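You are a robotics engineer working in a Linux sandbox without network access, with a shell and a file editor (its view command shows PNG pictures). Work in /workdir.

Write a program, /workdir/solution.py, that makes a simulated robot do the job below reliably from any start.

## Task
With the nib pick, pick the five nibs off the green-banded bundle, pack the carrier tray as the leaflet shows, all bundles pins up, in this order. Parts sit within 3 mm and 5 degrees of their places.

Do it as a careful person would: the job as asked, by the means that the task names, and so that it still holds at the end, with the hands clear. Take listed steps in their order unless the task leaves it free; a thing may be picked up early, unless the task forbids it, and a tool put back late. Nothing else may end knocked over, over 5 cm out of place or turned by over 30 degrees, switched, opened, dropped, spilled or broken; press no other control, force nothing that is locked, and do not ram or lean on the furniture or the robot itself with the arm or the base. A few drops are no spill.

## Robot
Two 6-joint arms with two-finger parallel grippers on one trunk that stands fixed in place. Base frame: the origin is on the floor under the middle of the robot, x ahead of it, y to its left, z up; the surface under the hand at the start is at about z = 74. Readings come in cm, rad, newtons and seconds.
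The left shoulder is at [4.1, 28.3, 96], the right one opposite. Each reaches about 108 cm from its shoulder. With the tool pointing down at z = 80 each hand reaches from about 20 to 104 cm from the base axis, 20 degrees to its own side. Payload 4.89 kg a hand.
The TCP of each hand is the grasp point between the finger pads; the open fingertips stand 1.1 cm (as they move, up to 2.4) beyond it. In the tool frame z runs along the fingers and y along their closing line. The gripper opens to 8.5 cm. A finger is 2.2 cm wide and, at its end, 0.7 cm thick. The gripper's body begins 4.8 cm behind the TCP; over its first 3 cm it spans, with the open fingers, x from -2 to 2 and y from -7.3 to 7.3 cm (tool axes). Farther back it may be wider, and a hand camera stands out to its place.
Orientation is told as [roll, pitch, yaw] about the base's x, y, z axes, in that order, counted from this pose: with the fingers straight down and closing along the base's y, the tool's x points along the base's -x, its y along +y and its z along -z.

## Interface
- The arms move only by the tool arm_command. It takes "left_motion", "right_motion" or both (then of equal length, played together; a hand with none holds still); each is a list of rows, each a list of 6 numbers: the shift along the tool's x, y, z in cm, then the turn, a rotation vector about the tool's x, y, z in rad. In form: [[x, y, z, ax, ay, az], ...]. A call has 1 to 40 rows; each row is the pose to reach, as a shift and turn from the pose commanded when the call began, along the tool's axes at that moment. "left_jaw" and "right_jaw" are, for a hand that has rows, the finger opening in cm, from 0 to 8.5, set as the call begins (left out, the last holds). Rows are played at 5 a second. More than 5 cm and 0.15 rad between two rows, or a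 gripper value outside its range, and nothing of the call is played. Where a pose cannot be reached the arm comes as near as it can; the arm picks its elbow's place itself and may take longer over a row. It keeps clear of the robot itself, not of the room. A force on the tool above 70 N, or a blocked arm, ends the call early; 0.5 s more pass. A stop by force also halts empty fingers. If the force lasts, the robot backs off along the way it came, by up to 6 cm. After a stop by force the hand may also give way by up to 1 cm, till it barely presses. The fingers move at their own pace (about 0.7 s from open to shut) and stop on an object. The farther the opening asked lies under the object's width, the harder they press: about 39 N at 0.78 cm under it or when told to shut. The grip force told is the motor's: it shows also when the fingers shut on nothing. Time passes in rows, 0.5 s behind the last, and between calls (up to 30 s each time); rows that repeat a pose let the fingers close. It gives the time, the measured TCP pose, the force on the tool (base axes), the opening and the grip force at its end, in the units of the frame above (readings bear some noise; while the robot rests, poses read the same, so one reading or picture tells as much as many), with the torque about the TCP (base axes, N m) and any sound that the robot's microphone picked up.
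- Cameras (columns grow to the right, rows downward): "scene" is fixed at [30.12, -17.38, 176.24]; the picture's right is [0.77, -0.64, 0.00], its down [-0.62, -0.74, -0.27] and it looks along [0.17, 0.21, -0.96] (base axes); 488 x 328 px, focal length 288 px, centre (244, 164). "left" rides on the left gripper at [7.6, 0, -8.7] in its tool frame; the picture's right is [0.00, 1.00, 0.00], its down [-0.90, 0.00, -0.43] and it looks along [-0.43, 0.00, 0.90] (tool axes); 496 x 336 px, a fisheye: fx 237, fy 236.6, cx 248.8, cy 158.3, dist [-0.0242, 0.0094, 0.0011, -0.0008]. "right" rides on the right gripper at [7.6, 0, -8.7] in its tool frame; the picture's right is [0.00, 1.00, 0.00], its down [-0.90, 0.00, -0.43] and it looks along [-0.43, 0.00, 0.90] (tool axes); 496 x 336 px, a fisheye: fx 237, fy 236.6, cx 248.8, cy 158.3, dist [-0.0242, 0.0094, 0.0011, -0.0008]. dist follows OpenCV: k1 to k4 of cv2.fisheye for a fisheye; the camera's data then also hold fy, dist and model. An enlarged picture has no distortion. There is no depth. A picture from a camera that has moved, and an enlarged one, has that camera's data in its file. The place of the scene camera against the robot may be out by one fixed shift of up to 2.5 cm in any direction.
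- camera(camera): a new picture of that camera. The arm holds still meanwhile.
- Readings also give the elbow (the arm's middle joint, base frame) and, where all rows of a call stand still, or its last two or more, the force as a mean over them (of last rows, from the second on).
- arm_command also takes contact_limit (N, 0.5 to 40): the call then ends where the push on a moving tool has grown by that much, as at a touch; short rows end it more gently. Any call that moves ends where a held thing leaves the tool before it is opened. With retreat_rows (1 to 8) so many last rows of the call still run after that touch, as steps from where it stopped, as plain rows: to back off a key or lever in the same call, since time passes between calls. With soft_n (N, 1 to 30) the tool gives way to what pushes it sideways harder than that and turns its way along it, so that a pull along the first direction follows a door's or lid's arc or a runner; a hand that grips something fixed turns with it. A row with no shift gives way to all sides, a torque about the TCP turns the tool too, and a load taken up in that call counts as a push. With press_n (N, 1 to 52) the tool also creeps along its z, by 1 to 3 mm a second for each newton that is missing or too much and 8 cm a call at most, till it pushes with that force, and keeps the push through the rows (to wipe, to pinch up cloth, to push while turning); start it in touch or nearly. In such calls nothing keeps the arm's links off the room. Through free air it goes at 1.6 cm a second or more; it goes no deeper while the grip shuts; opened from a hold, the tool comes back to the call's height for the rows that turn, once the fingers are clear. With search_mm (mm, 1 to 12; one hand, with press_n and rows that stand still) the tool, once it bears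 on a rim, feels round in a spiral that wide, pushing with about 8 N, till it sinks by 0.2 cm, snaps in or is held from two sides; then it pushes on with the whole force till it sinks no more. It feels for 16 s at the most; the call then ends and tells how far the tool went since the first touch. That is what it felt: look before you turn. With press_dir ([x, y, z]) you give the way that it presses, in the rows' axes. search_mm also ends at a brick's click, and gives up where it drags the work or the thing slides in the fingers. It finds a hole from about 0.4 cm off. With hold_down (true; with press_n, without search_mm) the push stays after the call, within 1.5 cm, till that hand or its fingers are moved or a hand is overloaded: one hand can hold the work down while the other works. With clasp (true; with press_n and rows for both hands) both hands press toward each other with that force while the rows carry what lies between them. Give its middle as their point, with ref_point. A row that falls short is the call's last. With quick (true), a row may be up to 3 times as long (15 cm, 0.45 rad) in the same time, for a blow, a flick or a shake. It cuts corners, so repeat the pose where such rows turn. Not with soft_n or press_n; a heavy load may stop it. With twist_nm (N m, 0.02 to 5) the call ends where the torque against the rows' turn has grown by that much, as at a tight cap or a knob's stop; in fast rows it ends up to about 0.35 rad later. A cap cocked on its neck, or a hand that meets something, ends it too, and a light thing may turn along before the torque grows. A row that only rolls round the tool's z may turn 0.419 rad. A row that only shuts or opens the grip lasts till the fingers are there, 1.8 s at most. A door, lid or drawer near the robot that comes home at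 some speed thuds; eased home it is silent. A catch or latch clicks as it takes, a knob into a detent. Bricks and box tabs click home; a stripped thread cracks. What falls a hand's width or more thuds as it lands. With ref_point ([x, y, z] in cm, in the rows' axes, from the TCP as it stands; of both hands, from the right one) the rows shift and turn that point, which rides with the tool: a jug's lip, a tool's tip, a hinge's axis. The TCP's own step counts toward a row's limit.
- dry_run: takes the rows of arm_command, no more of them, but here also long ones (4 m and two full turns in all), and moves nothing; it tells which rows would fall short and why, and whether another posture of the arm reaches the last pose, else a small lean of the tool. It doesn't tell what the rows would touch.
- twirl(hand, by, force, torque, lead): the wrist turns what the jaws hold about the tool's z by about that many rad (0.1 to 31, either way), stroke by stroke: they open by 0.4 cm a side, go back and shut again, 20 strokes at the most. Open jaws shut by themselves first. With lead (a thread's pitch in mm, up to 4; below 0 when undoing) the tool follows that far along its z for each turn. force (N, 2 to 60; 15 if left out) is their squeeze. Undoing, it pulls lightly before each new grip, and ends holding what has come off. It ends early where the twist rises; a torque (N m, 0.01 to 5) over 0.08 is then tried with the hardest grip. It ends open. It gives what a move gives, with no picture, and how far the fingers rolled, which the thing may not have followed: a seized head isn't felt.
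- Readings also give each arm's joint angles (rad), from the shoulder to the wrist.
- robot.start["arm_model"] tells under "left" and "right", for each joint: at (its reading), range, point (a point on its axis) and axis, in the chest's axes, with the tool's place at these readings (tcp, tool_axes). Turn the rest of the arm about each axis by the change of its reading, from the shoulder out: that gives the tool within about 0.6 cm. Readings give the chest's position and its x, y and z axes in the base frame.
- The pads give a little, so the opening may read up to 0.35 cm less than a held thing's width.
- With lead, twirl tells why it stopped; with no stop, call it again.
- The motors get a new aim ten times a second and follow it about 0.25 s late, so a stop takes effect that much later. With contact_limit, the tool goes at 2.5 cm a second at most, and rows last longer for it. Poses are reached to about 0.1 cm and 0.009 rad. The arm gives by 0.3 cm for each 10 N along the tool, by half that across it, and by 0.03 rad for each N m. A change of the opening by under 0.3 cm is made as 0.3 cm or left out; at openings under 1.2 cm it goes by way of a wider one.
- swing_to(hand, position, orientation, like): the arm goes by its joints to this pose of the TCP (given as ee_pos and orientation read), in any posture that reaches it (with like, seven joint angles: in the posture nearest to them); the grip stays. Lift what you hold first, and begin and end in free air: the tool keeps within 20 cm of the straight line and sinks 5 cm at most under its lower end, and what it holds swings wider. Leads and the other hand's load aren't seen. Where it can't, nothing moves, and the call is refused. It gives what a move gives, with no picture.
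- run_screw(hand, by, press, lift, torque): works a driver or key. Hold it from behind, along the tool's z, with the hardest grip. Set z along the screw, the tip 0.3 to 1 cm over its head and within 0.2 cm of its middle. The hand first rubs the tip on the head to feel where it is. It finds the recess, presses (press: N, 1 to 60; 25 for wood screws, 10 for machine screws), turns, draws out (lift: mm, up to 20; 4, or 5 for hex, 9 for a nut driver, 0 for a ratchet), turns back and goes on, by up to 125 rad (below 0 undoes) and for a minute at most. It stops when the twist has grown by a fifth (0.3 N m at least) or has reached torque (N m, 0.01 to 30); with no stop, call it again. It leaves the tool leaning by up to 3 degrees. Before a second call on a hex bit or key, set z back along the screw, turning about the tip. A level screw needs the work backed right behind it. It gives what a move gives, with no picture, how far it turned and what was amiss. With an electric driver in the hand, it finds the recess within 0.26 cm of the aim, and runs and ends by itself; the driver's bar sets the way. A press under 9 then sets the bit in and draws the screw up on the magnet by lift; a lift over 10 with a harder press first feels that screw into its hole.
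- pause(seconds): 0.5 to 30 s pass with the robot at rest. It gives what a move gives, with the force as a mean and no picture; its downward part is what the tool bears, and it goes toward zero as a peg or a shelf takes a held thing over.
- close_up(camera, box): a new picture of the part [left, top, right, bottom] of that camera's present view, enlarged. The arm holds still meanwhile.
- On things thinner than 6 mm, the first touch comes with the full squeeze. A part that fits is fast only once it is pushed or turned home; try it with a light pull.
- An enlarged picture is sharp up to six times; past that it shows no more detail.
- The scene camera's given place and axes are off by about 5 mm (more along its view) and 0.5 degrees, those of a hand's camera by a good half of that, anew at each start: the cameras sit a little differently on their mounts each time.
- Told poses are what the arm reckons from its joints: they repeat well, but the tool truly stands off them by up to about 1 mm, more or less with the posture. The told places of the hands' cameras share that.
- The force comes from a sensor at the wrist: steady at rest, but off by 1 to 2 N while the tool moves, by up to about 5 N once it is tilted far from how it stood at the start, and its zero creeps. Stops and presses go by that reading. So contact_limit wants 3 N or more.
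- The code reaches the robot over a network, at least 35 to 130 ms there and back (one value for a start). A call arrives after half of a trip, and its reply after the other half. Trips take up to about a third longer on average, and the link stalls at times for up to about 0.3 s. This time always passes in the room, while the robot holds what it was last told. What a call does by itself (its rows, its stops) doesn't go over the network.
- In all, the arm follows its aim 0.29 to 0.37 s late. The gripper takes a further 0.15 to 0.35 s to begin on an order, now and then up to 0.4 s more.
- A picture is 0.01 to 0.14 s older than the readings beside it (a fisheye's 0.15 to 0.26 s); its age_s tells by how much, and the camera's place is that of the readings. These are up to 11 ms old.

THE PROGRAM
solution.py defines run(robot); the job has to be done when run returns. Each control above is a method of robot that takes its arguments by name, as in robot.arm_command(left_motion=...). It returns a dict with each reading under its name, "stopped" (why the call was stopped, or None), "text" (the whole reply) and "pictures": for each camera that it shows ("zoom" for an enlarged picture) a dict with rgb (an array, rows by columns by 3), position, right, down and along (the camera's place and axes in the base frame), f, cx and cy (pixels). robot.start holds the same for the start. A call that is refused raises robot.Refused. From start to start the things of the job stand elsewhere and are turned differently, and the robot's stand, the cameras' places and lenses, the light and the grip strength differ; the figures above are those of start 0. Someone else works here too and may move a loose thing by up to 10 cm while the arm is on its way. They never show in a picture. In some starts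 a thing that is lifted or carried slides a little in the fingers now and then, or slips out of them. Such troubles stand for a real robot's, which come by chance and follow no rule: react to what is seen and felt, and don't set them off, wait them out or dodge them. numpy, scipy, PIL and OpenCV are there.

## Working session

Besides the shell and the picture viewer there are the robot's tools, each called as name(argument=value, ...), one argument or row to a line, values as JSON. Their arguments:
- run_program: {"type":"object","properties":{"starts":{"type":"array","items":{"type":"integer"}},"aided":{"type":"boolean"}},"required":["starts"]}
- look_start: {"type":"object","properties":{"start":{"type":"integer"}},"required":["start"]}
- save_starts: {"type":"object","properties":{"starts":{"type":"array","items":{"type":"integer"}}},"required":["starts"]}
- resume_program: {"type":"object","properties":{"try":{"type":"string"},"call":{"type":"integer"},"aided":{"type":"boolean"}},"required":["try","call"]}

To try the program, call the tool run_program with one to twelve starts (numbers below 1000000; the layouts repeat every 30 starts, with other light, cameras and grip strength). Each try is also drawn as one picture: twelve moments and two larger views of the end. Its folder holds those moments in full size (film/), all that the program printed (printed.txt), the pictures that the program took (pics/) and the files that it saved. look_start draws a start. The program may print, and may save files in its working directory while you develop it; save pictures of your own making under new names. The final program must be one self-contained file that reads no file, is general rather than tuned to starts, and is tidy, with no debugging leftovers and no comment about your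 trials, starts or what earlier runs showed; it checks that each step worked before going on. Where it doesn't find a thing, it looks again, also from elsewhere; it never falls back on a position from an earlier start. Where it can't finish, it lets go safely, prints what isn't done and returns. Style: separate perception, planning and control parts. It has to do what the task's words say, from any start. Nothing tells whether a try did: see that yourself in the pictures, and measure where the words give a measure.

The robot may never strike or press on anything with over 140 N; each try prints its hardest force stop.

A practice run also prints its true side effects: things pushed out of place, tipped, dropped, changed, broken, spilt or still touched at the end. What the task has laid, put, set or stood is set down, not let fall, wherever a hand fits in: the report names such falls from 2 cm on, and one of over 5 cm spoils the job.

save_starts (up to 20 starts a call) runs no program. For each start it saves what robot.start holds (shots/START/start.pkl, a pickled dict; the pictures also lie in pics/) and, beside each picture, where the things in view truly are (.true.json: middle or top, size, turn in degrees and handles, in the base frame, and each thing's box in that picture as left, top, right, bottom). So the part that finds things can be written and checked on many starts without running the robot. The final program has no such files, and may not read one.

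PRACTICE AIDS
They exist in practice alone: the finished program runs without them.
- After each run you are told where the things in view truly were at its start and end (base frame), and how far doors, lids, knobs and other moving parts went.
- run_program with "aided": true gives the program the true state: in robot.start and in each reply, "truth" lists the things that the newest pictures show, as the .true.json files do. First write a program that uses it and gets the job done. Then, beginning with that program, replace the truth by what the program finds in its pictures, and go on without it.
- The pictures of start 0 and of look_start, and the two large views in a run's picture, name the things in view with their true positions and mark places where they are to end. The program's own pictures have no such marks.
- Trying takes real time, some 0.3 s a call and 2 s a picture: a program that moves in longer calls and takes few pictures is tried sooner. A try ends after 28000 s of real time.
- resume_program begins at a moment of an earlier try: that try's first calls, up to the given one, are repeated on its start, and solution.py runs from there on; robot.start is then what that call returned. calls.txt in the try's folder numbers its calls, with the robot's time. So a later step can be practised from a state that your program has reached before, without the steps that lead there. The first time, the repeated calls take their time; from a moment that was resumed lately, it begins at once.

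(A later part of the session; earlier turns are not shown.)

```bash
cd /workdir && cat src/g_divider.py src/h_pick.py src/i_refit.py src/j_room.py
```

```text
# ------------------------------------------------------ perception: dividers

# A divider's frame is in its middle, with x along it and z toward the mouths of its slots.

def crest_scores(top, level, yaw):
    """Per cell, how much it looks like the middle of a divider's upper edge: thin, even, pale, and of that length."""
    strip = Strip(top, yaw)
    level = strip.take(level)
    one, other = (level - strip.aside(level, side * 0.4) for side in (-1, 1))
    proud = np.clip(np.maximum(one, other), 0, 0.3)
    thin = np.minimum(np.minimum(np.abs(one), np.abs(other)), 0.1) * (proud > 0.04)
    sections = [strip.mean(level, x - 0.5, x + 0.5) for x in (-6.6, -5.2, -3.8, -1.2, 0, 1.2, 3.8, 5.2, 6.6)]
    ends = [sections[0] - strip.mean(level, -8.5, -7.9), sections[-1] - strip.mean(level, 7.9, 8.5),
            strip.mean(proud, -7.1, -6.1), strip.mean(proud, 6.1, 7.1)]
    uneven = np.mean(np.abs(np.diff(sections, axis=0)), axis=0)
    return strip.give(strip.mean(thin, -7.2, 7.2) + np.minimum(np.min(ends, axis=0), 0.25) / 2 - uneven)


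def crest_of(divider):
    """The frame in the middle of a standing divider's upper edge, z up."""
    return divider @ Pose(R=np.eye(3) if upright(divider) else HALF_TURN) @ Pose(UP * DIVIDER_HEIGHT / 2)


def crest_sides(view, crest, reach):
    along = np.arange(-7.1, 7.2, 0.2)
    points = np.array([[x, side * DIVIDER_THICK / 2, 0] for side in (-1, 1) for x in along if abs(abs(x) - SLOT) > 0.5])
    normals = picture_normals(view, crest, points, np.sign(points) * [0, 1, 0])
    return Edges(view, crest, points, normals, greyness(view.rgb), reach, 3, share=1.0, either=True)


def crest_ends(view, crest, reach):
    """The edges at both ends: the top of the chamfer, or its foot where that shows."""
    eye, points = crest.local(view.eye.p), []
    for side in (-1, 1):
        foot = abs(eye[1]) < 1.0 and DIVIDER_HALF - side * eye[0] < 0.35 * eye[2]
        points += [[side * (DIVIDER_HALF - 0.2 * (not foot)), y, -0.4 * foot] for y in np.linspace(-0.04, 0.04, 8)]
    points = np.array(points)
    normals = picture_normals(view, crest, points, np.sign(points) * [1, 0, 0])
    return Edges(view, crest, points, normals, greyness(view.rgb), reach, 6, share=0.45)


def fit_crest(view, crest, freedoms):
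    """Fits a divider's upper edge, given by a frame in the middle of that edge."""
    scale = view.scale(crest.p)
    measure = lambda p, reach: [crest_sides(view, p, max(2.0, 0.13 * scale)), crest_ends(view, p, reach)]
    return fit_pose(crest, measure, freedoms, [max(2.0, r * scale) for r in (0.8, 0.5, 0.3, 0.2)], max(1.0, scale / 20))


def notch_depth(view, crest):
    """How clearly the upper edge is broken where the slots would open."""
    depths = []
    for slot in (-SLOT, SLOT):
        along = np.arange(-0.9, 0.91, 0.06)
        pixels = view.project(crest(np.outer(slot + along, [1, 0, 0])))
        if view.shows(pixels).all():
            level = np.log(view.sample(pixels, greyness(view.rgb)) + 10)
            outer = np.abs(along) > 0.58
            depths.append(np.abs(level - np.polyval(np.polyfit(along[outer], level[outer], 1), along))[~outer].max())
    return depths


def standing_dividers(view, centre, half, yaws=np.radians(np.arange(0, 180, 1.5))):
    """Dividers that stand on edge, on the table or in the rack."""
    top = TopMap([view], TABLE + RACK_FLOOR / 2 + DIVIDER_HEIGHT, centre, half + 9.0, 0.1)
    level = np.log(greyness(top.rgb) + 10)
    dividers = []
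    for crest, _ in top.best_places([crest_scores(top, level, yaw) for yaw in yaws], yaws, 0.125, 0.6, 14):
        close = view.eye.p[2] < crest.p[2] + 22
        crest, share = fit_crest(view, crest, free(x=0.3, y=0.3, z=0.3 * close, yaw=0.03))
        depths = notch_depth(view, crest)
        twin = any(np.all(np.abs(other.local(crest.p)[:2]) < (12, 1.6)) for other in dividers)
        if share > 0.65 and depths and not twin:
            way_up = np.eye(3) if np.mean(depths) > 0.12 else HALF_TURN
            dividers.append(crest @ Pose(-UP * DIVIDER_HEIGHT / 2, way_up))
    return dividers


def flat_dividers(view, centre, half):
    """Dividers that lie flat on the table."""
    top = TopMap([view], TABLE + DIVIDER_THICK, centre, half + 9.0, 0.1)
    level = np.log(greyness(top.rgb) + 10)
    yaws, scores = np.radians(np.arange(0, 360, 2.0)), []
    for yaw in yaws:
        strip = Strip(top, yaw)
        turned = strip.take(level)
        patch = lambda x, length, y, width: strip.aside(strip.mean(turned, x - length / 2, x + length / 2, width), y)
        face = np.min([patch(x, 3.0, y, 1.2) for x in (-5.2, 0, 5.2) for y in (-1, 1)], axis=0)
        dark = [patch(x, 0.2, 1.0, 1.2) for x in (-SLOT, SLOT)] + [patch(x, 0.4, 0, 3.0) for x in (-8.0, 8.0)]
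        bridges = np.minimum(*(patch(x, 0.2, -0.9, 1.2) for x in (-SLOT, SLOT)))
        sides = sum(patch(0, 12, y * 1.7, 0.2) - patch(0, 12, y * 2.1, 0.2) for y in (-1, 1))
        scores.append(strip.give(np.minimum(np.minimum(face, bridges) - np.max(dark, axis=0), sides / 2)))
    dividers = []
    for pose, _ in top.best_places(scores, yaws, 0.15, 3.0, 4):
        face = [box(DIVIDER_HALF, DIVIDER_HEIGHT / 2, 0, 0)]
        measure = lambda p, reach: [Edges(view, p, *outline(view, p, face), greyness(view.rgb), reach, 8, share=1.0)]
        pose, share = fit_pose(pose, measure, free(x=0.3, y=0.3, yaw=0.03), [5, 3], 1.5)
        if share > 0.6:
            dividers.append(pose @ Pose(-UP * DIVIDER_THICK / 2, turn([-np.pi / 2, 0, 0])))
    return dividers


# ------------------------------------------------- perception: pick and hood

def pick_edges(view, pose, reach):
    tape = outline(view, pose, [PICK_TAPE], 2.0)
    points, normals = outline(view, pose, [PICK_CONE], 2.0)
    bare = points[:, 0] > 4.6
    return [Edges(view, pose, *tape, warmth(view.rgb), reach, 5, share=1.0),
            Edges(view, pose, points[bare], normals[bare], greyness(view.rgb), reach, 4, share=1.0)]


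def fit_pick(view, pose, freedoms, doubt=0.6):
    scale = view.scale(pose.p)
    return fit_pose(pose, lambda p, reach: pick_edges(view, p, reach), freedoms,
                    [max(2.0, r * scale) for r in (doubt, 0.3, 0.2, 0.1)], max(1.0, scale / 20))


def picks(view, centre, half):
    """The nib pick, as a frame in its middle with x toward the needle: a warm shaft between a black and a white end."""
    top = TopMap([view], TABLE + 1.4, centre, half + 8.0, 0.1)
    warm, level = warmth(top.rgb), np.log(greyness(top.rgb) + 10)
    yaws, scores = np.radians(np.arange(0, 360, 3.0)), []
    for yaw in yaws:
        strip = Strip(top, yaw)
        tint, grey = strip.take(np.clip(warm, -15, 45)), strip.take(level)
        shaft = [strip.mean(tint, x - 1.3, x + 1.3, 0.5) for x in (-3.1, -0.3, 2.5)]
        proud = np.min([part - np.maximum(strip.aside(part, -1.1), strip.aside(part, 1.1)) for part in shaft], axis=0)
        ends = strip.mean(grey, 4.4, 5.1, 0.3) - strip.mean(grey, -6.15, -5.6, 0.3)
        scores.append(strip.give(np.minimum(proud / 20, ends) + 0.2 * ends))
    found = []
    for pose, _ in top.best_places(scores, yaws, 0.6, 6.0, 2):
        close = view.eye.p[2] < pose.p[2] + 30
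        height = fit_pick(view, pose, free(x=0.4, y=0.4, z=1.0, yaw=0.05))[0].p[2] - TABLE if close else PICK_REST
        pose.p = view.at_height(view.project(pose.p), TABLE + (PICK_REST if height > 1.1 else PICK_RADIUS))
        pose, share = fit_pick(view, pose, free(x=0.4, y=0.4, yaw=0.05))
        if share > 0.55:
            found.append(pose)
    return found


def hood_edges(view, pose, reach, hidden=None):
    """The edges of the clear hood's roof: it is a little brighter than what shows beside it."""
    along = np.arange(-7.6, 7.7, 0.25)
    points = np.vstack([np.column_stack([along * 0 + HOOD_HALF, along, along * 0 + HOOD_ROOF]) @ about_z(k * np.pi / 2).T
                        for k in range(4)])
    outward = np.repeat([heading(k * np.pi / 2) for k in range(4)], len(along), axis=0)
    return Edges(view, pose, points, picture_normals(view, pose, points, outward), view.rgb.mean(axis=-1), reach, 2.5, hidden, share=1.0)


def knobs(view, centre, half, base=TABLE):
    """Places of small round blue patches with no blue near them."""
    top = TopMap([view], base + KNOB_TOP - 0.6, centre, half + 4.5, 0.2)
    blue, radius = blueness(top.rgb) > 0.25, np.hypot(*top.stencil(4.5, 0.0))
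    score = top.mean_under(blue, radius < 1.0) - 2 * top.mean_under(blue, (radius > 2.4) & (radius < 4.4))
    return [pose.shifted(UP * (base - top.z)) for pose, _ in top.best_places([score], [0.0], 0.7, 5.0, 3)]


def hoods(view, centre, half):
    """The dust hood, as a frame under its middle: a blue knob in the middle of a faint square."""
    found = []
    for pose in knobs(view, centre, half):
        pose, share = fit_blue(view, pose, KNOB_PARTS, free(x=0.5, y=0.5), 0.7)
        if share > 0.35:
            pose, share = fit_hood(view, pose @ Pose(R=about_z(hood_yaw(view, pose))), free(x=0.3, y=0.3, yaw=0.03))
            if share > 0.5:
                found.append(pose)
    return found


def hood_yaw(view, pose):
    grey, yaws, scores = view.rgb.mean(axis=-1), np.radians(np.arange(0, 90, 1.0)), []
    inner, outer = (np.array([[HOOD_HALF + step, y, HOOD_ROOF] for y in np.arange(-7.5, 7.6, 0.5)]) for step in (-0.3, 0.3))
    for yaw in np.r_[yaws, yaws + np.pi / 2, yaws + np.pi, yaws - np.pi / 2]:
        a, b = (view.project((pose @ Pose(R=about_z(yaw)))(line)) for line in (inner, outer))
        scores.append(np.mean(np.clip(view.sample(a, grey) - view.sample(b, grey), -5, 8) * view.shows(a) * view.shows(b)))
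    return yaws[np.reshape(scores, (4, -1)).sum(axis=0).argmax()]


def fit_hood(view, pose, freedoms, hidden=None):
    scale = view.scale(pose.p)
    return fit_pose(pose, lambda p, reach: [hood_edges(view, p, reach, hidden)], freedoms,
                    [max(2.0, r * scale) for r in (0.45, 0.3, 0.15)], max(1.0, scale / 14))


def trays(view, centre, half):
    top = TopMap([view], TABLE + TRAY_LEDGE, centre, half + 14.0, 0.3)
    found = []
    for pose, score in blue_frames(top, (8.1, 8.1), np.pi / 2, 4):
        pose, share = fit_blue(view, pose.shifted(-UP * TRAY_LEDGE), TRAY_PARTS, free(x=1, y=1, yaw=0.1), 1.2)
        if score > 0.55 and share > 0.55:
            found.append(pose)
    return found


# ------------------------------------------ perception: finding and following

def detect(kind, view, centre, half, floor):
    """Poses of the things of a kind that a view shows within about `half` cm of a point."""
    if kind in BUNDLES:
        return bundles(view, centre, half, floor, kind == "green bundle")
    if kind == "divider":
        return standing_dividers(view, centre, half) + flat_dividers(view, centre, half)
    return {"pick": picks, "hood": hoods, "tray": trays}[kind](view, centre, half)


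def fit_divider(view, pose, freedoms):
    crest = crest_of(pose)
    fitted, share = fit_crest(view, crest, freedoms)
    return fitted @ crest.inverse() @ pose, share


def refit(kind, view, pose, floor, hidden=None):
    """The pose of a resting thing as a close view shows it; None if it is not about where it was."""
    if kind in BUNDLES and upright(pose):
        return next((found for found in standing_bundles(view, pose.p, 1.5, floor) if apart(found.p, pose.p) < 1.5), None)
    if kind in BUNDLES:
        pose, share = fit_body(view, pose)
        share *= band_count(view, pose, kind == "green bundle") > 2
    elif kind == "divider" and lying(pose):
        return next((found for found in flat_dividers(view, pose.p, 2.0) if apart(found.p, pose.p) < 2.0), None)
    elif kind == "divider" and floor(pose.p) > TABLE + BIN_FLOOR:
        pose, share = fit_divider(view, pose, free(y=0.3, yaw=0.03))
    elif kind == "divider":
        pose, share = fit_divider(view, pose, free(x=0.3, y=0.3, z=0.3, yaw=0.03))
    elif kind == "pick":
        pose, share = fit_pick(view, pose, free(x=0.4, y=0.4, yaw=0.05))
    elif kind == "hood":
        pose, share = fit_blue(view, pose, KNOB_PARTS, free(x=0.5, y=0.5), 0.7)
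        pose = fit_hood(view, pose, free(x=0.02, y=0.02, yaw=0.03), hidden)[0]
    elif kind == "bin":
        pose, share = fit_blue(view, pose, BIN_PARTS, free(x=1, y=1, yaw=0.1), 1.5)
    else:
        pose, share = fit_blue(view, pose, TRAY_PARTS, free(x=0.5, y=0.5, yaw=0.05), 0.8, hidden)
    log("refit", kind, round(share, 2))
    return pose if share > 0.4 else None


def own_axes(tool, pose, twists):
    """Twists about the TCP, told in the axes of a thing in the fingers."""
    held = tool.inverse() @ pose
    return np.hstack([(twists[:, :3] + np.cross(twists[:, 3:], held.p)) @ held.R, twists[:, 3:] @ held.R])


def refit_held(kind, view, held):
    """The pose in the tool frame of a thing in the fingers; None if the view does not show it there."""
    tool, pose, least = view.tool, view.tool @ held, 0.4
    sliding = free(x=0.2, y=0.05, z=0.3, pitch=0.04)
    if kind == "divider":
        pose, share = fit_divider(view, pose, free(x=0.2, y=0.05, yaw=0.004))
    elif kind in BUNDLES:
        (pose, share), least = fit_hanging(view, pose, own_axes(tool, pose, sliding)), 0.77
    else:
        # One picture tells little about distance and tilt, so these are fitted only once the thing is seen to have slid.
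        fit, mark, spin = (fit_pick, [NEEDLE, 0, 0], 0.004) if kind == "pick" else (fit_hood, UP * HOOD_ROOF, 0.03)
        sight = unit(held(mark) - tool.local(view.eye.p))
        across = np.array([np.r_[np.cross(sight, [0, 0.2, 0]), 0, 0, 0], [0, 0.05, 0, 0, 0, 0]])
        for twists in (across, sliding):
            pose, share = fit(view, pose, np.vstack([own_axes(tool, pose, twists), free(yaw=spin)]))
            if share > 0.6 and np.linalg.norm(tool.local(pose(mark)) - held(mark)) < 0.2:
                break
    log("refit_held", kind, round(share, 2))
    return tool.inverse() @ pose if share > least else None


# ------------------------------------------------ planning: the bench's things

class Block:
    """A box whose edges along z are rounded."""

    def __init__(self, pose, half, radius=0.0):
        self.pose, self.half, self.radius = pose, np.array(half, float), radius

    def distances(self, points):
        beyond = np.abs(self.pose.local(points)) - self.half
        flat, high = beyond[..., :2] + self.radius, beyond[..., 2]
        side = np.linalg.norm(np.maximum(flat, 0), axis=-1) + np.minimum(flat.max(axis=-1), 0) - self.radius
        return np.hypot(np.maximum(side, 0), np.maximum(high, 0)) + np.minimum(np.maximum(side, high), 0)

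    def solid(self):
        x, y, z = self.half
        if not self.radius:
            return self.pose(box(x, y, -z, z))
        return self.pose(np.vstack([rounded(x, y, self.radius, level) for level in (-z, z)]))


def slab(half_x, half_y, low, high, x=0.0, y=0.0, radius=0.0):
    return Block(Pose([x, y, (low + high) / 2]), (half_x, half_y, (high - low) / 2), radius)


def walls(half_x, half_y, thick, high):
    return ([slab(thick / 2, half_y, 0, high, x=side * (half_x - thick / 2)) for side in (-1, 1)]
            + [slab(half_x, thick / 2, 0, high, y=side * (half_y - thick / 2)) for side in (-1, 1)])


SHAPES = {
    "bundle": [slab(2.1, 2.1, 0, RIM, radius=2.1), slab(1.3, 1.3, RIM, PINS, radius=1.3)],
    "divider": [slab(DIVIDER_HALF, DIVIDER_THICK / 2, -DIVIDER_HEIGHT / 2, DIVIDER_HEIGHT / 2)],
    "pick": [slab(NEEDLE, 0.6, -PICK_RADIUS, PICK_RADIUS)],
    "rest": [slab(3.9, 1.4, 0, 0.4, x=-0.55)] + [slab(0.4, 1.35, 0, 1.9, x=x) for x in (-3.3, 2.2)],
    "hood": [slab(HOOD_HALF, HOOD_HALF, 0, HOOD_ROOF), slab(1.3, 1.3, HOOD_ROOF, KNOB_TOP, radius=1.3)],
    "tray": walls(7.95, 7.95, 0.6, TRAY_RIM) + walls(8.4, 8.4, 0.6, TRAY_LEDGE) + [slab(7.5, 7.5, 0, TRAY_FLOOR)],
    "rack": [slab(6.0, 6.0, 0, 1.6), slab(1.2, 8.1, 0, 0.7)],
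    "obstacle": [slab(3.0, 3.0, 0, 4.0, radius=3.0)],
    "bin": walls(*BIN_HALF, 0.9, BIN_RIM) + walls(*BIN_HALF, 1.4, 1.5) + walls(*BIN_HALF, 1.9, 0.8),
}
SHAPES["green bundle"] = SHAPES["bundle"]


class Thing:
    """Something on the bench or in a hand, as it was last seen."""

    def __init__(self, kind, pose):
        self.kind, self.pose, self.shape = kind, pose, SHAPES[kind]
        self.seat = None  # its pose in the tray, once it is packed
        self.lost = False

    def missing(self, reason):
        """Notes that the thing has to be found again, and gives the trouble to raise."""
        self.lost, self.seat = True, None
        return Trouble(reason)

    @property
    def middle(self):
        return self.pose([0, 0, BAND]) if self.kind in BUNDLES else self.pose.p

    def blocks(self):
        return [Block(self.pose @ part.pose, part.half, part.radius) for part in self.shape]

    def solids(self):
        return [block.solid() for block in self.blocks()]

    def cloud(self):
        """Points all over the thing, in its own frame."""
        return np.vstack([filled(block.solid(), 1.0) for block in self.shape])


def filled(solid, spacing):
    """Points about `spacing` apart on the lines between the corners of a convex solid."""
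    corners = solid[np.unique(np.round(solid / spacing * 2), axis=0, return_index=True)[1]] if len(solid) > 16 else solid
    lines = [np.linspace(a, b, 2 + int(np.linalg.norm(a - b) / spacing)) for a, b in itertools.combinations(corners, 2)]
    points = np.vstack([corners] + lines)
    return np.vstack([corners, points[np.unique(np.round(points / spacing), axis=0, return_index=True)[1]]])


@functools.lru_cache(maxsize=None)
def gripper_cloud(gap):
    """Points all over the gripper, its camera and the wrist, in the tool frame."""
    profile = lambda corners, half: np.array([[x, y, z] for x, z in corners for y in (-half, half)])
    rear = [profile([(9, -8.3), (10, -10.5), (7.7, -11.6), (6.5, -9.3), (3, -10), (3, -12)], 1.3),
            box(1.3, 1.3, -12, -8.3, x=-4.3), np.vstack([ring(3.9, -9.5, 8), ring(5.0, -24, 8)])]
    solids = gripper_solids(gap)
    return np.vstack([filled(solid, 0.45) for solid in solids[:2]] + [filled(solid, 1.2) for solid in solids[2:] + rear])


class Bench:
    """What is known of the table and the things on it."""

    BACKDROP_LEAN = np.radians(25)

    def __init__(self):
        self.things = []
        self.backdrop = (np.zeros(1), np.full(1, 500.0))
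        self.front = 0.0

    def all(self, *kinds):
        return [thing for thing in self.things if thing.kind in kinds]

    def one(self, kind):
        return next(iter(self.all(kind)), None)

    def loose(self, *kinds):
        return [thing for thing in self.all(*kinds) if not thing.seat]

    def add(self, kind, pose):
        self.things.append(Thing(kind, pose))
        return self.things[-1]

    def update(self, thing, pose):
        """Notes a thing's new pose; the tray takes along what is packed in it."""
        if thing.kind == "tray":
            quarters = round(wrap(thing.pose.yaw - pose.yaw) / (np.pi / 2))
            pose = pose @ Pose(R=about_z(quarters * np.pi / 2))
            for packed in self.things:
                if packed.seat:
                    packed.pose = pose @ thing.pose.inverse() @ packed.pose
        thing.pose = pose

    def floor(self, point):
        """The height of what a bundle at this place rests on."""
        for thing in self.all("bin", "tray"):
            half, floor = (BIN_HALF, BIN_FLOOR) if thing.kind == "bin" else (8.0, TRAY_FLOOR)
            if np.all(np.abs(thing.pose.local([point[0], point[1], TABLE])[:2]) < half):
                return TABLE + floor
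        return TABLE

    def in_container(self, points):
        """Which points lie over a bin or the tray."""
        return np.any([np.all(np.abs(thing.pose.local(points)[..., :2]) < (BIN_HALF if thing.kind == "bin" else 8.4), axis=-1)
                       for thing in self.all("bin", "tray") if not thing.lost], axis=0)

    def middle_line(self):
        return np.mean([thing.pose.p[1] for thing in self.all("bin")])

    def register(self, kind, pose, count):
        """Takes note of a thing that was seen: a known one, a lost one, or a new one of `count` in all."""
        seen = Thing(kind, pose)
        kin = self.all(*(BUNDLES if kind in BUNDLES else [kind]))
        twins = [thing for thing in kin if not thing.lost and np.linalg.norm(thing.middle - seen.middle) < 2.0]
        lost = [thing for thing in self.all(kind) if thing.lost]
        if twins or self.before_backdrop(seen.middle) < 0 or seen.middle[0] < self.front - 3:
            return
        if lost:
            thing = min(lost, key=lambda thing: apart(thing.middle, seen.middle))
            thing.lost = False
            self.update(thing, pose)
        elif len(self.all(kind)) < count:
            self.things.append(seen)

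    def add_fixtures(self):
        """The pick's rest and the dividers' rack, which lie under what they carry."""
        pick, poses = self.one("pick").pose, [thing.pose for thing in self.all("divider") if not lying(thing.pose)]
        self.add("rest", pick.shifted(-UP * PICK_REST))
        in_row = lambda a, b: abs(a.local(b.p)[0]) < 0.7 and abs(wrap(a.local(b.p)[1], RACK_PITCH)) < 0.3
        if poses:
            last = max(poses, key=lambda a: (sum(in_row(a, b) for b in poses), a.p[0]))
            yaw = wrap(last.yaw + np.pi / 2, np.pi)
            self.add("rack", Pose([*(last.p - heading(yaw) * 1.5 * RACK_PITCH)[:2], TABLE], about_z(yaw)))

    def top(self):
        return max([TABLE + TRAY_FLOOR + PINS] + [thing.pose.p[2] + KNOB_TOP for thing in self.all("hood") if thing.seat])

    def before_backdrop(self, points):
        foot = np.interp(points[..., 1], *self.backdrop)
        return (foot - points[..., 0]) * np.cos(self.BACKDROP_LEAN) + (points[..., 2] - TABLE) * np.sin(self.BACKDROP_LEAN)

    def distances(self, points, without=()):
        """How far each point is from the things and the backdrop, up to 3 cm."""
        nearest = np.minimum(self.before_backdrop(points), 3.0)
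        low = points[..., 2] < self.top() + 3
        if low.any():
            some = points[low]
            centre, span = (some.max(axis=0) + some.min(axis=0)) / 2, np.linalg.norm(np.ptp(some, axis=0)) / 2
            for block in [block for thing in self.things if thing not in without and not thing.lost for block in thing.blocks()]:
                if np.linalg.norm(block.pose.p - centre) < span + np.linalg.norm(block.half) + 3:
                    nearest[low] = np.minimum(nearest[low], block.distances(some))
        return nearest

    def clearance(self, tool, gap, without=()):
        """How far the gripper stays from the things and the table."""
        points = tool(gripper_cloud(round(gap, 1)))
        return min(self.distances(points, without).min(), points[:, 2].min() - TABLE)
```

```bash
cd /workdir && cat src/k_plan.py src/m_ctl.py
```

```text
# ---------------------------------------------------------- planning: grasps
# A grasp generator gives (cost, tool pose) for a thing's pose.

WIDTH = {"bundle": 4.03, "green bundle": 4.03, "divider": 0.3, "pick": 1.04, "hood": 2.5, "tray": 1.04}
WIDE, NARROW = 1.55, 0.78  # by how much the fingers open beyond a thing's width
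TOP_GRIP = 6.53
STAND_OFF = 6.0


def is_flat(thing):
    return thing.kind == "divider" and lying(thing.pose)


def grip_width(thing, tool):
    """How wide a thing is between the fingers."""
    edgewise = thing.kind == "divider" and abs(tool.R[:, 1] @ thing.pose.R[:, 2]) > 0.7
    return DIVIDER_HEIGHT if edgewise else WIDTH[thing.kind]


def top_grasps(tray, pose):
    """Straight down on a standing bundle; the tray's diagonals are among the directions."""
    for yaw in wrap(tray.pose.yaw + np.radians(np.arange(0, 180, 15)), np.pi):
        yield abs(yaw) / 3, Pose(pose.p + UP * TOP_GRIP, tool_axes(yaw))


def leaning_grasps(pose):
    """On a bundle's pin half, leaning toward the pins, so that it can be stood up or laid down."""
    axis = pose.R[:, 2]
    backs = [heading(a) for a in np.radians(np.arange(0, 360, 30))] if upright(pose) else [UP]
    spots = ((4.3, 0.8), (3.6, 0.8), (4.3, 1.35))
    for back, lean, (along, out), camera in itertools.product(backs, np.radians([45, 37, 53, 29]), spots, (-1, 1)):
        z = -(axis * np.sin(lean) + back * np.cos(lean))
        y = camera * np.cross(axis, back)
        axes = np.column_stack([np.cross(y, z), y, z])
        yield abs(lean - np.pi / 4) * 2 - along / 2 + out - axes[2, 0] / 4, Pose(pose.p + axis * along + back * out, axes)


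def pick_grasps(pose):
    """Leaning back from the needle, so that the hand's camera looks along the pick."""
    axes = tool_axes(pose.yaw + np.pi, -np.pi / 4)
    yield 0.0, Pose(pose.p - pose.R[:, 0] + UP * max(1.3, TABLE + 2.62 - pose.p[2]), axes)


def divider_grasps(pose):
    """On the faces of a standing divider; a far one is leant toward the robot or taken off its middle."""
    crest = crest_of(pose)
    racked = crest.p[2] > TABLE + DIVIDER_HEIGHT + RACK_FLOOR * 0.55
    tilts = (0, 0.04, -0.04, 0.08, -0.08) if racked else (0, 0.08, -0.08, 0.16, -0.16, 0.25, -0.25, 0.35, -0.35)
    for yaw, tilt, pitch in itertools.product((0, np.pi), tilts, (0, 0.2, -0.2)):
        foot = crest @ Pose(-UP * DIVIDER_HEIGHT, turn([tilt, 0, 0]))
        tips = foot @ Pose(UP * (2.0 + 0.3 * (not racked)), tool_axes(yaw, pitch))
        yield 6 * abs(tilt) + 3 * abs(pitch), tips @ Pose(-UP * fingertip(0.3))


def edge_grasps(pose):
    """Across a flat divider, near an end, so that the other hand can take its middle."""
    for along, end, yaw in itertools.product((6.3, 5.5, 7.0, 7.4, 7.7, 7.9, 4.0, 0.0), (-1, 1), (0, np.pi)):
        tips = Pose(pose.p - UP * 0.02, about_z(pose.yaw)) @ Pose([end * along, 0, 0], tool_axes(yaw))
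        yield abs(along - 6.3), tips @ Pose(-UP * fingertip(DIVIDER_HEIGHT))


def knob_grasps(pose):
    """On the hood's knob, square to its sides; pitched where that helps to reach it."""
    for quarter, pitch in itertools.product(range(4), (0, 0.2, 0.35, 0.5, 0.65)):
        tips = pose @ Pose(UP * (HOOD_ROOF + 0.35 + 1.1 * np.sin(pitch)), tool_axes(quarter * np.pi / 2, pitch))
        yield 2 * pitch + abs(wrap(pose.yaw + quarter * np.pi / 2)) / 5, tips @ Pose(-UP * fingertip(2.5))


def wall_grasps(pose):
    """On a wall of the tray, over its flange."""
    for quarter, along, yaw, pitch in itertools.product(range(4), (0, -5, 5), (0, np.pi), (0, 0.25, 0.5)):
        tips = pose @ Pose(R=about_z(quarter * np.pi / 2)) @ Pose([along, 7.87, 2.2], tool_axes(yaw, pitch))
        yield pitch + abs(along) / 15, tips @ Pose(-UP * fingertip(1.0))


def backed(tool, distance):
    """The tool drawn back along its fingers."""
    return tool @ Pose(-UP * distance)


def workable_grasps(arm, bench, thing, grasps):
    """The grasps that an arm can reach and that leave room for the fingers, each with its opening, the best first."""
    rated = []
    for cost, tool in grasps(thing.pose):
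        ease = min(arm.ease(tool), arm.ease(backed(tool, 2.5)))
        if ease < 0.02 or arm.ease(arm.within(backed(tool, STAND_OFF))) < 0:
            continue
        for narrower, opening in enumerate(grip_width(thing, tool) + np.array([WIDE, NARROW])):
            room = min(bench.clearance(backed(tool, d), opening, [thing]) + d / 5 for d in (0, 1, 2.5, STAND_OFF))
            if room > 0.05:
                rated.append((cost + 0.1 / (room + 0.05) + 0.05 / ease + 0.2 * narrower, tool, opening))
    return [grasp[1:] for grasp in sorted(rated, key=lambda grasp: grasp[0])]


def centred(kind, held):
    """A thing's pose in the tool frame once the closing fingers have lined it up."""
    for axis in {"divider": np.argsort(np.abs(held.R[1]))[:2], "pick": (0,), "tray": ()}.get(kind, (2,)):
        line = held.R[:, axis]
        held = Pose(held.p, turn(np.cross(line, unit(line * [1, 0, 1]))) @ held.R)
    return Pose(held.p * [1, kind == "tray", 1], held.R)


def way_out(bench, thing):
    """A small sideways shift that lets a flat divider rise past what overhangs it."""
    points = thing.pose(thing.cloud()) + np.outer(np.arange(0.1, 2.6, 0.4), UP)[:, None]
    room = lambda shift: min(bench.distances(points + shift, [thing]).min(), 0.3) - np.linalg.norm(shift) / 10
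    return max((thing.pose.R[:, 2] * [1, 1, 0] * aside for aside in np.arange(-0.6, 0.61, 0.1)), key=room)


def nearest_grasp(grasps, former):
    return min((tool for _, tool in grasps), key=lambda tool: pose_distance(tool, former), default=None)


# ---------------------------------------------------------- planning: places

CELLS = [np.array([i, j, 0.0]) * CELL + UP * TRAY_FLOOR for i in (-1, 0, 1) for j in (-1, 0, 1) if i or j]
MIDDLE_CELL = UP * TRAY_FLOOR
HOOD_SEAT = Pose(UP * TRAY_LEDGE)

# Two dividers with the slots up, then two across them with the slots down.
DIVIDER_SEATS = [Pose(R=about_z(layer * np.pi / 2)) @ Pose([0, side * SLOT, TRAY_FLOOR + DIVIDER_HEIGHT / 2], way_up)
                 for layer, way_up in enumerate((np.eye(3), HALF_TURN)) for side in (-1, 1)]

# Heights over the seat: to hover at, of its mouth, and under which a thing is in; then the step
# of a sideways search for the mouth, and the push in N that tells of a stop.
Fit = collections.namedtuple("Fit", "hover mouth sunk play push")
FITS = {"bundle": Fit(8.2, 3.8, 1.5, 0.25, 4), "divider": Fit(5.6, 3.95, 1.2, 0.13, 6), "hood": Fit(5.4, 1.12, 0.5, 0.17, 5)}
FITS["green bundle"] = FITS["bundle"]


def seat_under(tray, thing):
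    """The seat that a thing is seen to be in, or None."""
    seats = {"bundle": map(Pose, CELLS), "green bundle": [Pose(MIDDLE_CELL)], "divider": DIVIDER_SEATS, "hood": [HOOD_SEAT]}
    pose = tray.inverse() @ thing.pose
    return next((seat for seat in seats.get(thing.kind, []) if np.linalg.norm(pose.p - seat.p) < 0.8 and pose.R[:, 2] @ seat.R[:, 2] > 0.9), None)


def equivalent_seats(kind, seat, held):
    """The poses in the tray that are as good as `seat`, for a thing held at `held` in the tool frame."""
    if kind in BUNDLES:
        facing = bearing(held.R.T @ [-1.0, 0, 0])
        return [Pose(seat.p, about_z(np.pi / 4 + k * np.pi / 2 - facing)) for k in range(4)]
    count = 4 if kind == "hood" else 2
    return [seat @ Pose(R=about_z(k * 2 * np.pi / count)) for k in range(count)]


def easiest_seat(arm, bench, kind, seat, held):
    """The equivalent seat that the arm serves best, or None."""
    tray, rated = bench.one("tray").pose, []
    for option in equivalent_seats(kind, seat, held):
        tool = tray @ option @ held.inverse()
        ease = min(arm.ease(tool), arm.ease(tool.shifted(UP * 7)))
        if ease > 0.02 and bench.before_backdrop(tool(gripper_cloud(4.0))).min() > 0.5:
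            rated.append((abs(wrap(bearing(-tool.R[:, 0]) - bearing(tool.p - arm.points[0]))) + 0.1 / ease, option))
    return min(rated, key=lambda pair: pair[0])[1] if rated else None


def tray_slack(arms, bench, tray):
    """By how much the places in a tray lie within reach and before the backdrop."""
    cells = tray(CELLS)
    left, right = (arms[name].slack(cells) for name in HANDS)
    order = np.argsort(right - left)
    dividers = arms["left"].slack(tray([seat.p for seat in DIVIDER_SEATS]))
    return min(left[order[:4]].min(), right[order[4:]].min(), dividers.min(), bench.before_backdrop(cells).min() - 2.5)


def tray_moves(arms, bench, without):
    """Poses with everything in reach that the tray can be slid to, the nearest first."""
    tray = bench.one("tray")
    rim = np.vstack([filled(box(8.4, 0, z, z, y=8.4), 1.0) @ about_z(k * np.pi / 2).T for k in range(4) for z in (0.2, 2.0, 3.2)])
    room = lambda pose: bench.distances(pose(rim), [tray] + without).min()
    steps = itertools.product(np.arange(-30, 9, 1.5), np.arange(-18, 18.1, 1.5), np.radians([0, -15, 15, -28, 28]))
    least = min(room(tray.pose) - 0.1, 0.7)
    for dx, dy, dyaw in sorted(steps, key=lambda step: np.hypot(*step[:2]) + 8 * abs(step[2])):
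        goal = Pose(tray.pose.p + [dx, dy, 0], about_z(dyaw) @ tray.pose.R)
        if tray_slack(arms, bench, goal) > 0.8 and goal(rim)[:, 0].min() > bench.front and room(goal) > 1.0:
            if all(room(tray.pose.blend(goal, share)) > least for share in np.arange(0.1, 1, 0.1)):
                yield goal


def sliding_grasps(arm, bench, goal, pose):
    """The grasps on the tray's wall that also serve where it is slid to."""
    for (cost, tool), (_, there) in zip(wall_grasps(pose), wall_grasps(goal)):
        if arm.ease(there) > 0.1 and bench.clearance(there, WIDTH["tray"] + WIDE, [bench.one("tray")]) > 0.3:
            yield cost, tool


def free_spots(arm, bench, near, without, radius):
    """Places in a bin or on the table with `radius` cm of room round them, the nearest first."""
    grid = np.moveaxis(np.mgrid[-24:24.1:1.5, -30:30.1:1.5], 0, -1).reshape(-1, 2)
    spots = np.column_stack([near[:2] + grid, np.full(len(grid), TABLE)])
    spots = spots[(spots[:, 0] > bench.front + radius + 1) & (arm.slack(spots) > 3)]
    ys = [thing.pose.p[1] for thing in bench.all("bin")]
    spots = spots[(spots[:, 1] > min(ys) - 10) & (spots[:, 1] < max(ys) + 10)]
    spots[:, 2] = [bench.floor(spot) for spot in spots]
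    blocks = [block for thing in bench.things if thing not in without for block in thing.blocks()]
    room = np.min([block.distances(spots + UP * z) for block in blocks for z in (0.3, 2.0)] + [bench.before_backdrop(spots) - 4], axis=0)
    cost = np.linalg.norm((spots - near)[:, :2], axis=1) / 6 - np.minimum(room, radius + 2)
    return [spots[i] for i in np.argsort(cost) if room[i] > radius]


def standing_place(arm, bench, thing, held, near, keep_off=()):
    """A free pose in which a held thing can be put down and be taken again from above, or None."""
    base, width = Pose(), grip_width(thing, thing.pose @ held.inverse())
    if thing.kind == "divider":
        upward = int(np.abs(held.R[2]).argmax())
        side = -np.sign(held.R[2, upward])
        base = Pose(UP * thing.shape[0].half[upward], turn([side * np.pi / 2 if upward == 1 else (side < 0) * np.pi, 0, 0]))
    facing, body = bearing(base.R @ held.R.T @ [-0.3, 0, -1]), base(thing.cloud())
    room = 2.2 if width == DIVIDER_HEIGHT else 0.7
    for spot in free_spots(arm, bench, near, [thing], 9.0 if thing.kind == "hood" else 3.0)[:150]:
        if any(apart(spot, point) < 15.5 for point in keep_off) or (spot[2] > TABLE and thing.kind not in BUNDLES):
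            continue
        for yaw in np.radians(sorted(range(0, 360, 30), key=lambda degrees: abs(degrees - 180))):
            place = Pose(spot, about_z(yaw - facing))
            tool = place @ base @ held.inverse()
            if (bench.distances(place(body), [thing]).min() > room and place(body)[:, 0].min() > bench.front
                    and min(arm.ease(tool), arm.ease(tool.shifted(UP * 9))) > 0.2
                    and bench.clearance(tool.shifted(UP * 0.6 * (room > 1)), width + WIDE, [thing]) > 0.55):
                return place @ base
    return None


def hand_over(arms, bench, giver, held, slots_up):
    """Tool poses for the hand that holds a divider by its edges, and for the other, which takes it by its faces."""
    slant = np.array([0, SIDE[giver], 1]) / np.sqrt(2)
    face, slots = slant * -np.sign(held.R[2, 1]), slant * [1, -1, 1] * (1 if slots_up else -1)
    options = []
    for swing, yaw in itertools.product((0, 0.3, -0.3), (0, np.pi)):
        divider = Pose([bench.front + 14, bench.middle_line(), bench.top() + 5],
                       about_z(swing) @ np.column_stack([np.cross(face, slots), face, slots]))
        giving, crest = divider @ held.inverse(), divider @ Pose(R=np.eye(3) if slots_up else HALF_TURN)
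        taking = crest @ Pose([-0.8 * np.sign(crest.local(giving.p)[0]), 0, 0.1 + fingertip(0.3)], tool_axes(yaw))
        options.append((min(arms[giver].ease(giving), arms[OTHER[giver]].ease(taking), 0.5) - abs(swing) / 10, giving, taking))
    return max(options, key=lambda option: option[0])[1:]


# The green bundle is held with its cap toward the right hand, whose needle comes up at it from the side.

CAP_NORMAL = np.array([0.0, -0.966, 0.259])
PICKING_AXES = tool_axes(-np.pi / 2, -np.pi / 3)


def showing_pose(bench, held):
    """The pose in which the held green bundle shows its cap, over the free strip between the bins."""
    back = np.cross(CAP_NORMAL, [1.0, 0, 0])
    frame = Pose([bench.front + 11, bench.middle_line() + 3, bench.top() + 6.5],
                 np.column_stack([back, np.cross(back, CAP_NORMAL), -CAP_NORMAL]))
    return frame @ Pose(R=about_z(-bearing(held.R.T @ -UP)))


def needle_at(point, held):
    """The tool pose that puts the held pick's needle at a point."""
    return Pose(point - PICKING_AXES @ held([NEEDLE, 0, 0]), PICKING_AXES)


def vantage(arm, bench, target, distance, yaw=0.0, pitch=-0.15, lean=0.0, roll=0.0):
    """A tool pose from which the hand's camera sees a point from about that distance, or None."""
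    outward = bearing(np.asarray(target) - arm.points[0])
    for extra in np.arange(0, 0.9, 0.1):
        axes = turn(heading(outward + np.pi / 2) * -extra) @ turn(heading(yaw) * lean) @ tool_axes(yaw, pitch) @ about_z(roll)
        for reach in np.arange(distance, distance + 16, 2.0):
            tool = Pose(np.asarray(target) - axes @ (CAMERA_AT + reach * (CAMERA_AXIS + [0.11, 0, 0.05])), axes)
            points = tool(gripper_cloud(8.5))
            if points[:, 2].min() > bench.top() + 5 and bench.before_backdrop(points).min() > 2:
                break
        if arm.ease(tool) > 0.1 and bench.before_backdrop(points).min() > 2:
            return tool
    return None


def sweep(arm, start, joints, goal, spacing):
    """Poses along a straight way to `goal`, turning the way that the joints allow."""
    there = arm.posture(goal)
    if there is None:
        raise Trouble(f"a hand cannot reach {goal.p.round()}")
    first, last = (turn_vector(pose.R @ arm.chain(q)[0].R.T) for pose, q in ((start, joints), (goal, there)))
    count = 1 + int(max(np.linalg.norm(goal.p - start.p) / spacing, np.abs(there - joints).max() / 0.11))
    return [Pose(start.p + (goal.p - start.p) * share,
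                 turn(first * (1 - share) + last * share) @ arm.chain(joints + (there - joints) * share)[0].R)
            for share in np.linspace(0, 1, count + 1)]


def way_over(arm, bench, start, joints, goal, cloud):
    """Poses that lead to `goal` with gripper and load (`cloud`) above everything and before the backdrop."""
    poses = sweep(arm, start, joints, goal, 4.0)
    lifts = np.array([max(0.0, bench.top() + 1.2 - pose(cloud)[:, 2].min()) for pose in poses])
    lifts[1:-1] = ndimage.maximum_filter1d(lifts, 3)[1:-1]
    way = []
    for index, (pose, lift) in enumerate(zip(poses, lifts)):
        pose = pose.shifted(UP * lift)
        if 0 < index < len(poses) - 1:
            pose = pose.shifted([np.clip(bench.before_backdrop(pose(cloud)).min() - 1.5, -10, 0), 0, 0])
        way.append(arm.within(pose) if lift or 0 < index < len(poses) - 1 else pose)
    return way + [goal]


# ----------------------------------------------------------- control: a hand

class Hand:
    """One arm with its gripper and camera; takes poses in the base frame."""

    ROW_CM, ROW_RAD, ROWS = 4.5, 0.14, 40

    def __init__(self, robot, name, bench):
        self.robot, self.name, self.bench, self.partner = robot, name, bench, None
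        start = robot.start
        self.arm = ArmModel(start["arm_model"][name], np.array(start["chest position"], float))
        self.correction = np.zeros(6)
        self.load, self.held, self.width = None, None, 0.0  # the thing in the fingers, its pose in the tool frame, its width
        self.note(start)
        self.aim, self.jaw = self.pose, None
        self.lens = start["pictures"].get(name) or robot.camera(camera=name)["pictures"][name]
        self.mounts = [self.pose.inverse() @ camera_pose(self.lens)]

    def note(self, reply):
        get = lambda key: np.array(reply[f"{self.name}_{key}"], float)
        self.pose = Pose(get("ee_pos"), Rotation.from_euler("xyz", get("orientation")).as_matrix() @ TOOL_DOWN)
        self.joints = get("joint angles")[ArmModel.USED]
        self.force, self.gap = get("force"), float(get("finger_gap"))
        self.reply = reply
        if self.load:
            self.load.pose = self.pose @ self.held

    def play(self, poses, jaw=None, touching=False, **options):
        """Goes through the poses, one per row; tells why it was stopped, or None."""
        poses = list(poses)
        while poses:
            rows = [self.aim.twist_to(pose) for pose in poses[:self.ROWS]]
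            rows = list(itertools.takewhile(lambda row: np.linalg.norm(row[3:]) < 2.0, rows))
            orders = {f"{self.name}_motion": [row.tolist() for row in rows]}
            if jaw is not None and jaw != self.jaw:
                self.jaw = orders[f"{self.name}_jaw"] = float(jaw)
            reply = self.robot.arm_command(**orders, **options)
            self.note(reply)
            self.partner.note(reply)
            self.aim, poses = poses[len(rows) - 1], poses[len(rows):]
            miss = self.aim.twist_to(self.pose)
            astray = np.linalg.norm(miss[:3]) > 0.4 or np.linalg.norm(miss[3:]) > 0.03
            stopped = reply["stopped"] or ("fell short" if astray and not touching else None)
            log_reply(self, reply, stopped, miss)
            if stopped:
                self.aim = self.pose
            self.feel_load()
            self.partner.feel_load()
            if stopped:
                return stopped
        return None

    def feel_load(self):
        if self.load and self.gap < min(0.6 * self.width, self.width - 0.22):
            thing, self.load = self.load, None
            raise thing.missing(f"the {thing.kind} slipped out of the {self.name} hand")

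    def line(self, goal, step=ROW_CM, start=None):
        start = start or self.aim
        twist = start.twist_to(goal)
        count = max(1, int(np.ceil(max(np.linalg.norm(twist[:3]) / step, np.linalg.norm(twist[3:]) / self.ROW_RAD))))
        return [start.blend(goal, (i + 1) / count) for i in range(count)]

    def follow(self, way, step=ROW_CM, rest=2, **options):
        poses = [self.aim]
        for goal in way:
            if np.abs(poses[-1].twist_to(goal)).max() > 1e-6:
                poses += self.line(goal, step, poses[-1])
        return self.play(poses[1:] + poses[-1:] * max(rest, len(poses) < 2), **options)

    def move(self, goal, **options):
        return self.follow([goal], **options)

    def shift(self, by, **options):
        return self.move(self.arm.within(self.aim.shifted(by)), **options)

    def set_jaw(self, opening):
        return self.play([self.aim] * 5, jaw=opening, touching=True)

    def fly(self, goal, jaw=None):
        way = way_over(self.arm, self.bench, self.aim, self.joints, goal, self.cloud())
        stopped = self.follow(way, step=3.0 if self.load else self.ROW_CM, jaw=jaw)
        if stopped:
            raise Trouble(f"the {self.name} hand was stopped on its way: {stopped}")

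    def park(self):
        spot = Pose([42, 43 * SIDE[self.name], 108], tool_axes(0))
        if apart(self.pose.p, spot.p) > 1:
            self.fly(spot)

    def travel(self, goal, jaw=None):
        """Goes over everything to a pose, with the other hand out of the way unless that holds something."""
        if not self.partner.load:
            self.partner.park()
        self.fly(goal, None if self.load else jaw)

    def creep(self, goal, limit, step=0.5):
        """Moves slowly toward a pose; tells whether a push of `limit` N stopped it."""
        return bool(self.move(goal, step=step, contact_limit=limit, touching=True))

    def lower(self, goal, limit, mouth=0.0):
        """Lowers the tool till it bears on something, slowest near `goal` and the height `mouth`; tells how far above `goal` it is."""
        heights = [self.aim.p[2] - goal.p[2]]
        while heights[-1] > -0.8:
            heights.append(heights[-1] - (0.12 if -0.8 < heights[-1] - mouth < 0.8 or heights[-1] < 0.8 else 0.5))
        way = [goal.blend(self.aim, height / heights[0]) if height > 0 else goal.shifted(UP * height) for height in heights[1:]]
        self.play(way, contact_limit=limit, touching=True)
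        return self.pose.p[2] - goal.p[2]

    def insert(self, goal, fit):
        """Lowers the load into a narrow seat; where it lands on the mouth, tries a little to each side."""
        height = self.lower(goal, fit.push, fit.mouth)
        for eighths in (0, 4, 2, 6, 1, 5, 3, 7):
            log("inserted", round(height, 2))
            if not fit.sunk < height < fit.mouth + 0.8:
                break
            aside = goal.shifted(heading(goal.yaw + eighths * np.pi / 4) * fit.play * (1.3 if eighths % 2 else 1))
            self.follow([self.aim.shifted(UP * 0.7), aside.shifted(UP * (height + 0.7))], step=0.4, touching=True)
            height = self.lower(aside, fit.push, height)
        return height

    def grip(self, thing):
        self.width = grip_width(thing, self.pose)
        self.set_jaw(0.0)
        log("gap", self.gap)
        if abs(self.gap - self.width) > min(0.45, 0.75 * self.width):
            self.let_go()
            raise thing.missing(f"the fingers did not close on the {thing.kind}")
        self.load, self.held, thing.seat = thing, centred(thing.kind, self.pose.inverse() @ thing.pose), None

    def let_go(self, play=WIDE):
        """Opens the fingers and draws them back."""
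        self.load = None
        self.set_jaw(self.width + play)
        self.move(backed(self.aim, 2.5), step=1.0, rest=0, touching=True)
        self.move(self.arm.within(backed(self.aim, STAND_OFF - 2.5)), step=2.0, touching=True)

    def cloud(self):
        """Points all over the gripper and its load, in the tool frame."""
        own = gripper_cloud(round(self.gap, 1))
        return np.vstack([own, self.held(self.load.cloud())]) if self.load else own

    def mount(self):
        """The told place of the camera on the tool."""
        return Pose(np.mean([m.p for m in self.mounts], axis=0),
                    Rotation.from_matrix([m.R for m in self.mounts]).mean().as_matrix())

    def zoom(self, point, width):
        """An enlarged picture, about `width` cm wide, round a point."""
        lens = self.lens
        sight = (self.pose @ self.mount()).nudged(self.correction).local(point)
        aside = np.hypot(*sight[:2]) + 1e-9
        centre = np.array([lens["cx"], lens["cy"]]) + lens["f"] * sight[:2] / aside * np.arctan2(aside, sight[2])
        size = np.array(lens["rgb"].shape[1::-1])
        half = np.clip(lens["f"] * np.arctan(width / 2 / np.linalg.norm(sight)), 25, size.min() / 2)
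        centre = np.clip(centre, half, size - half)
        reply = self.robot.close_up(camera=self.name, box=np.r_[centre - half, centre + half].tolist())
        view = View(reply["pictures"]["zoom"], self.correction)
        self.mounts.append(self.pose.inverse() @ view.told)
        view.tool = view.told @ self.mount().inverse()
        slack = 0.1 if self.correction.any() else 0.6
        view.blocked = view.silhouette(map(view.tool, gripper_solids(self.gap)), view.focal * slack / 11)
        log_view(self, view)
        return view

    def panorama(self):
        return self.zoom(self.pose(CAMERA_AT + CAMERA_AXIS * 50), 200)
```

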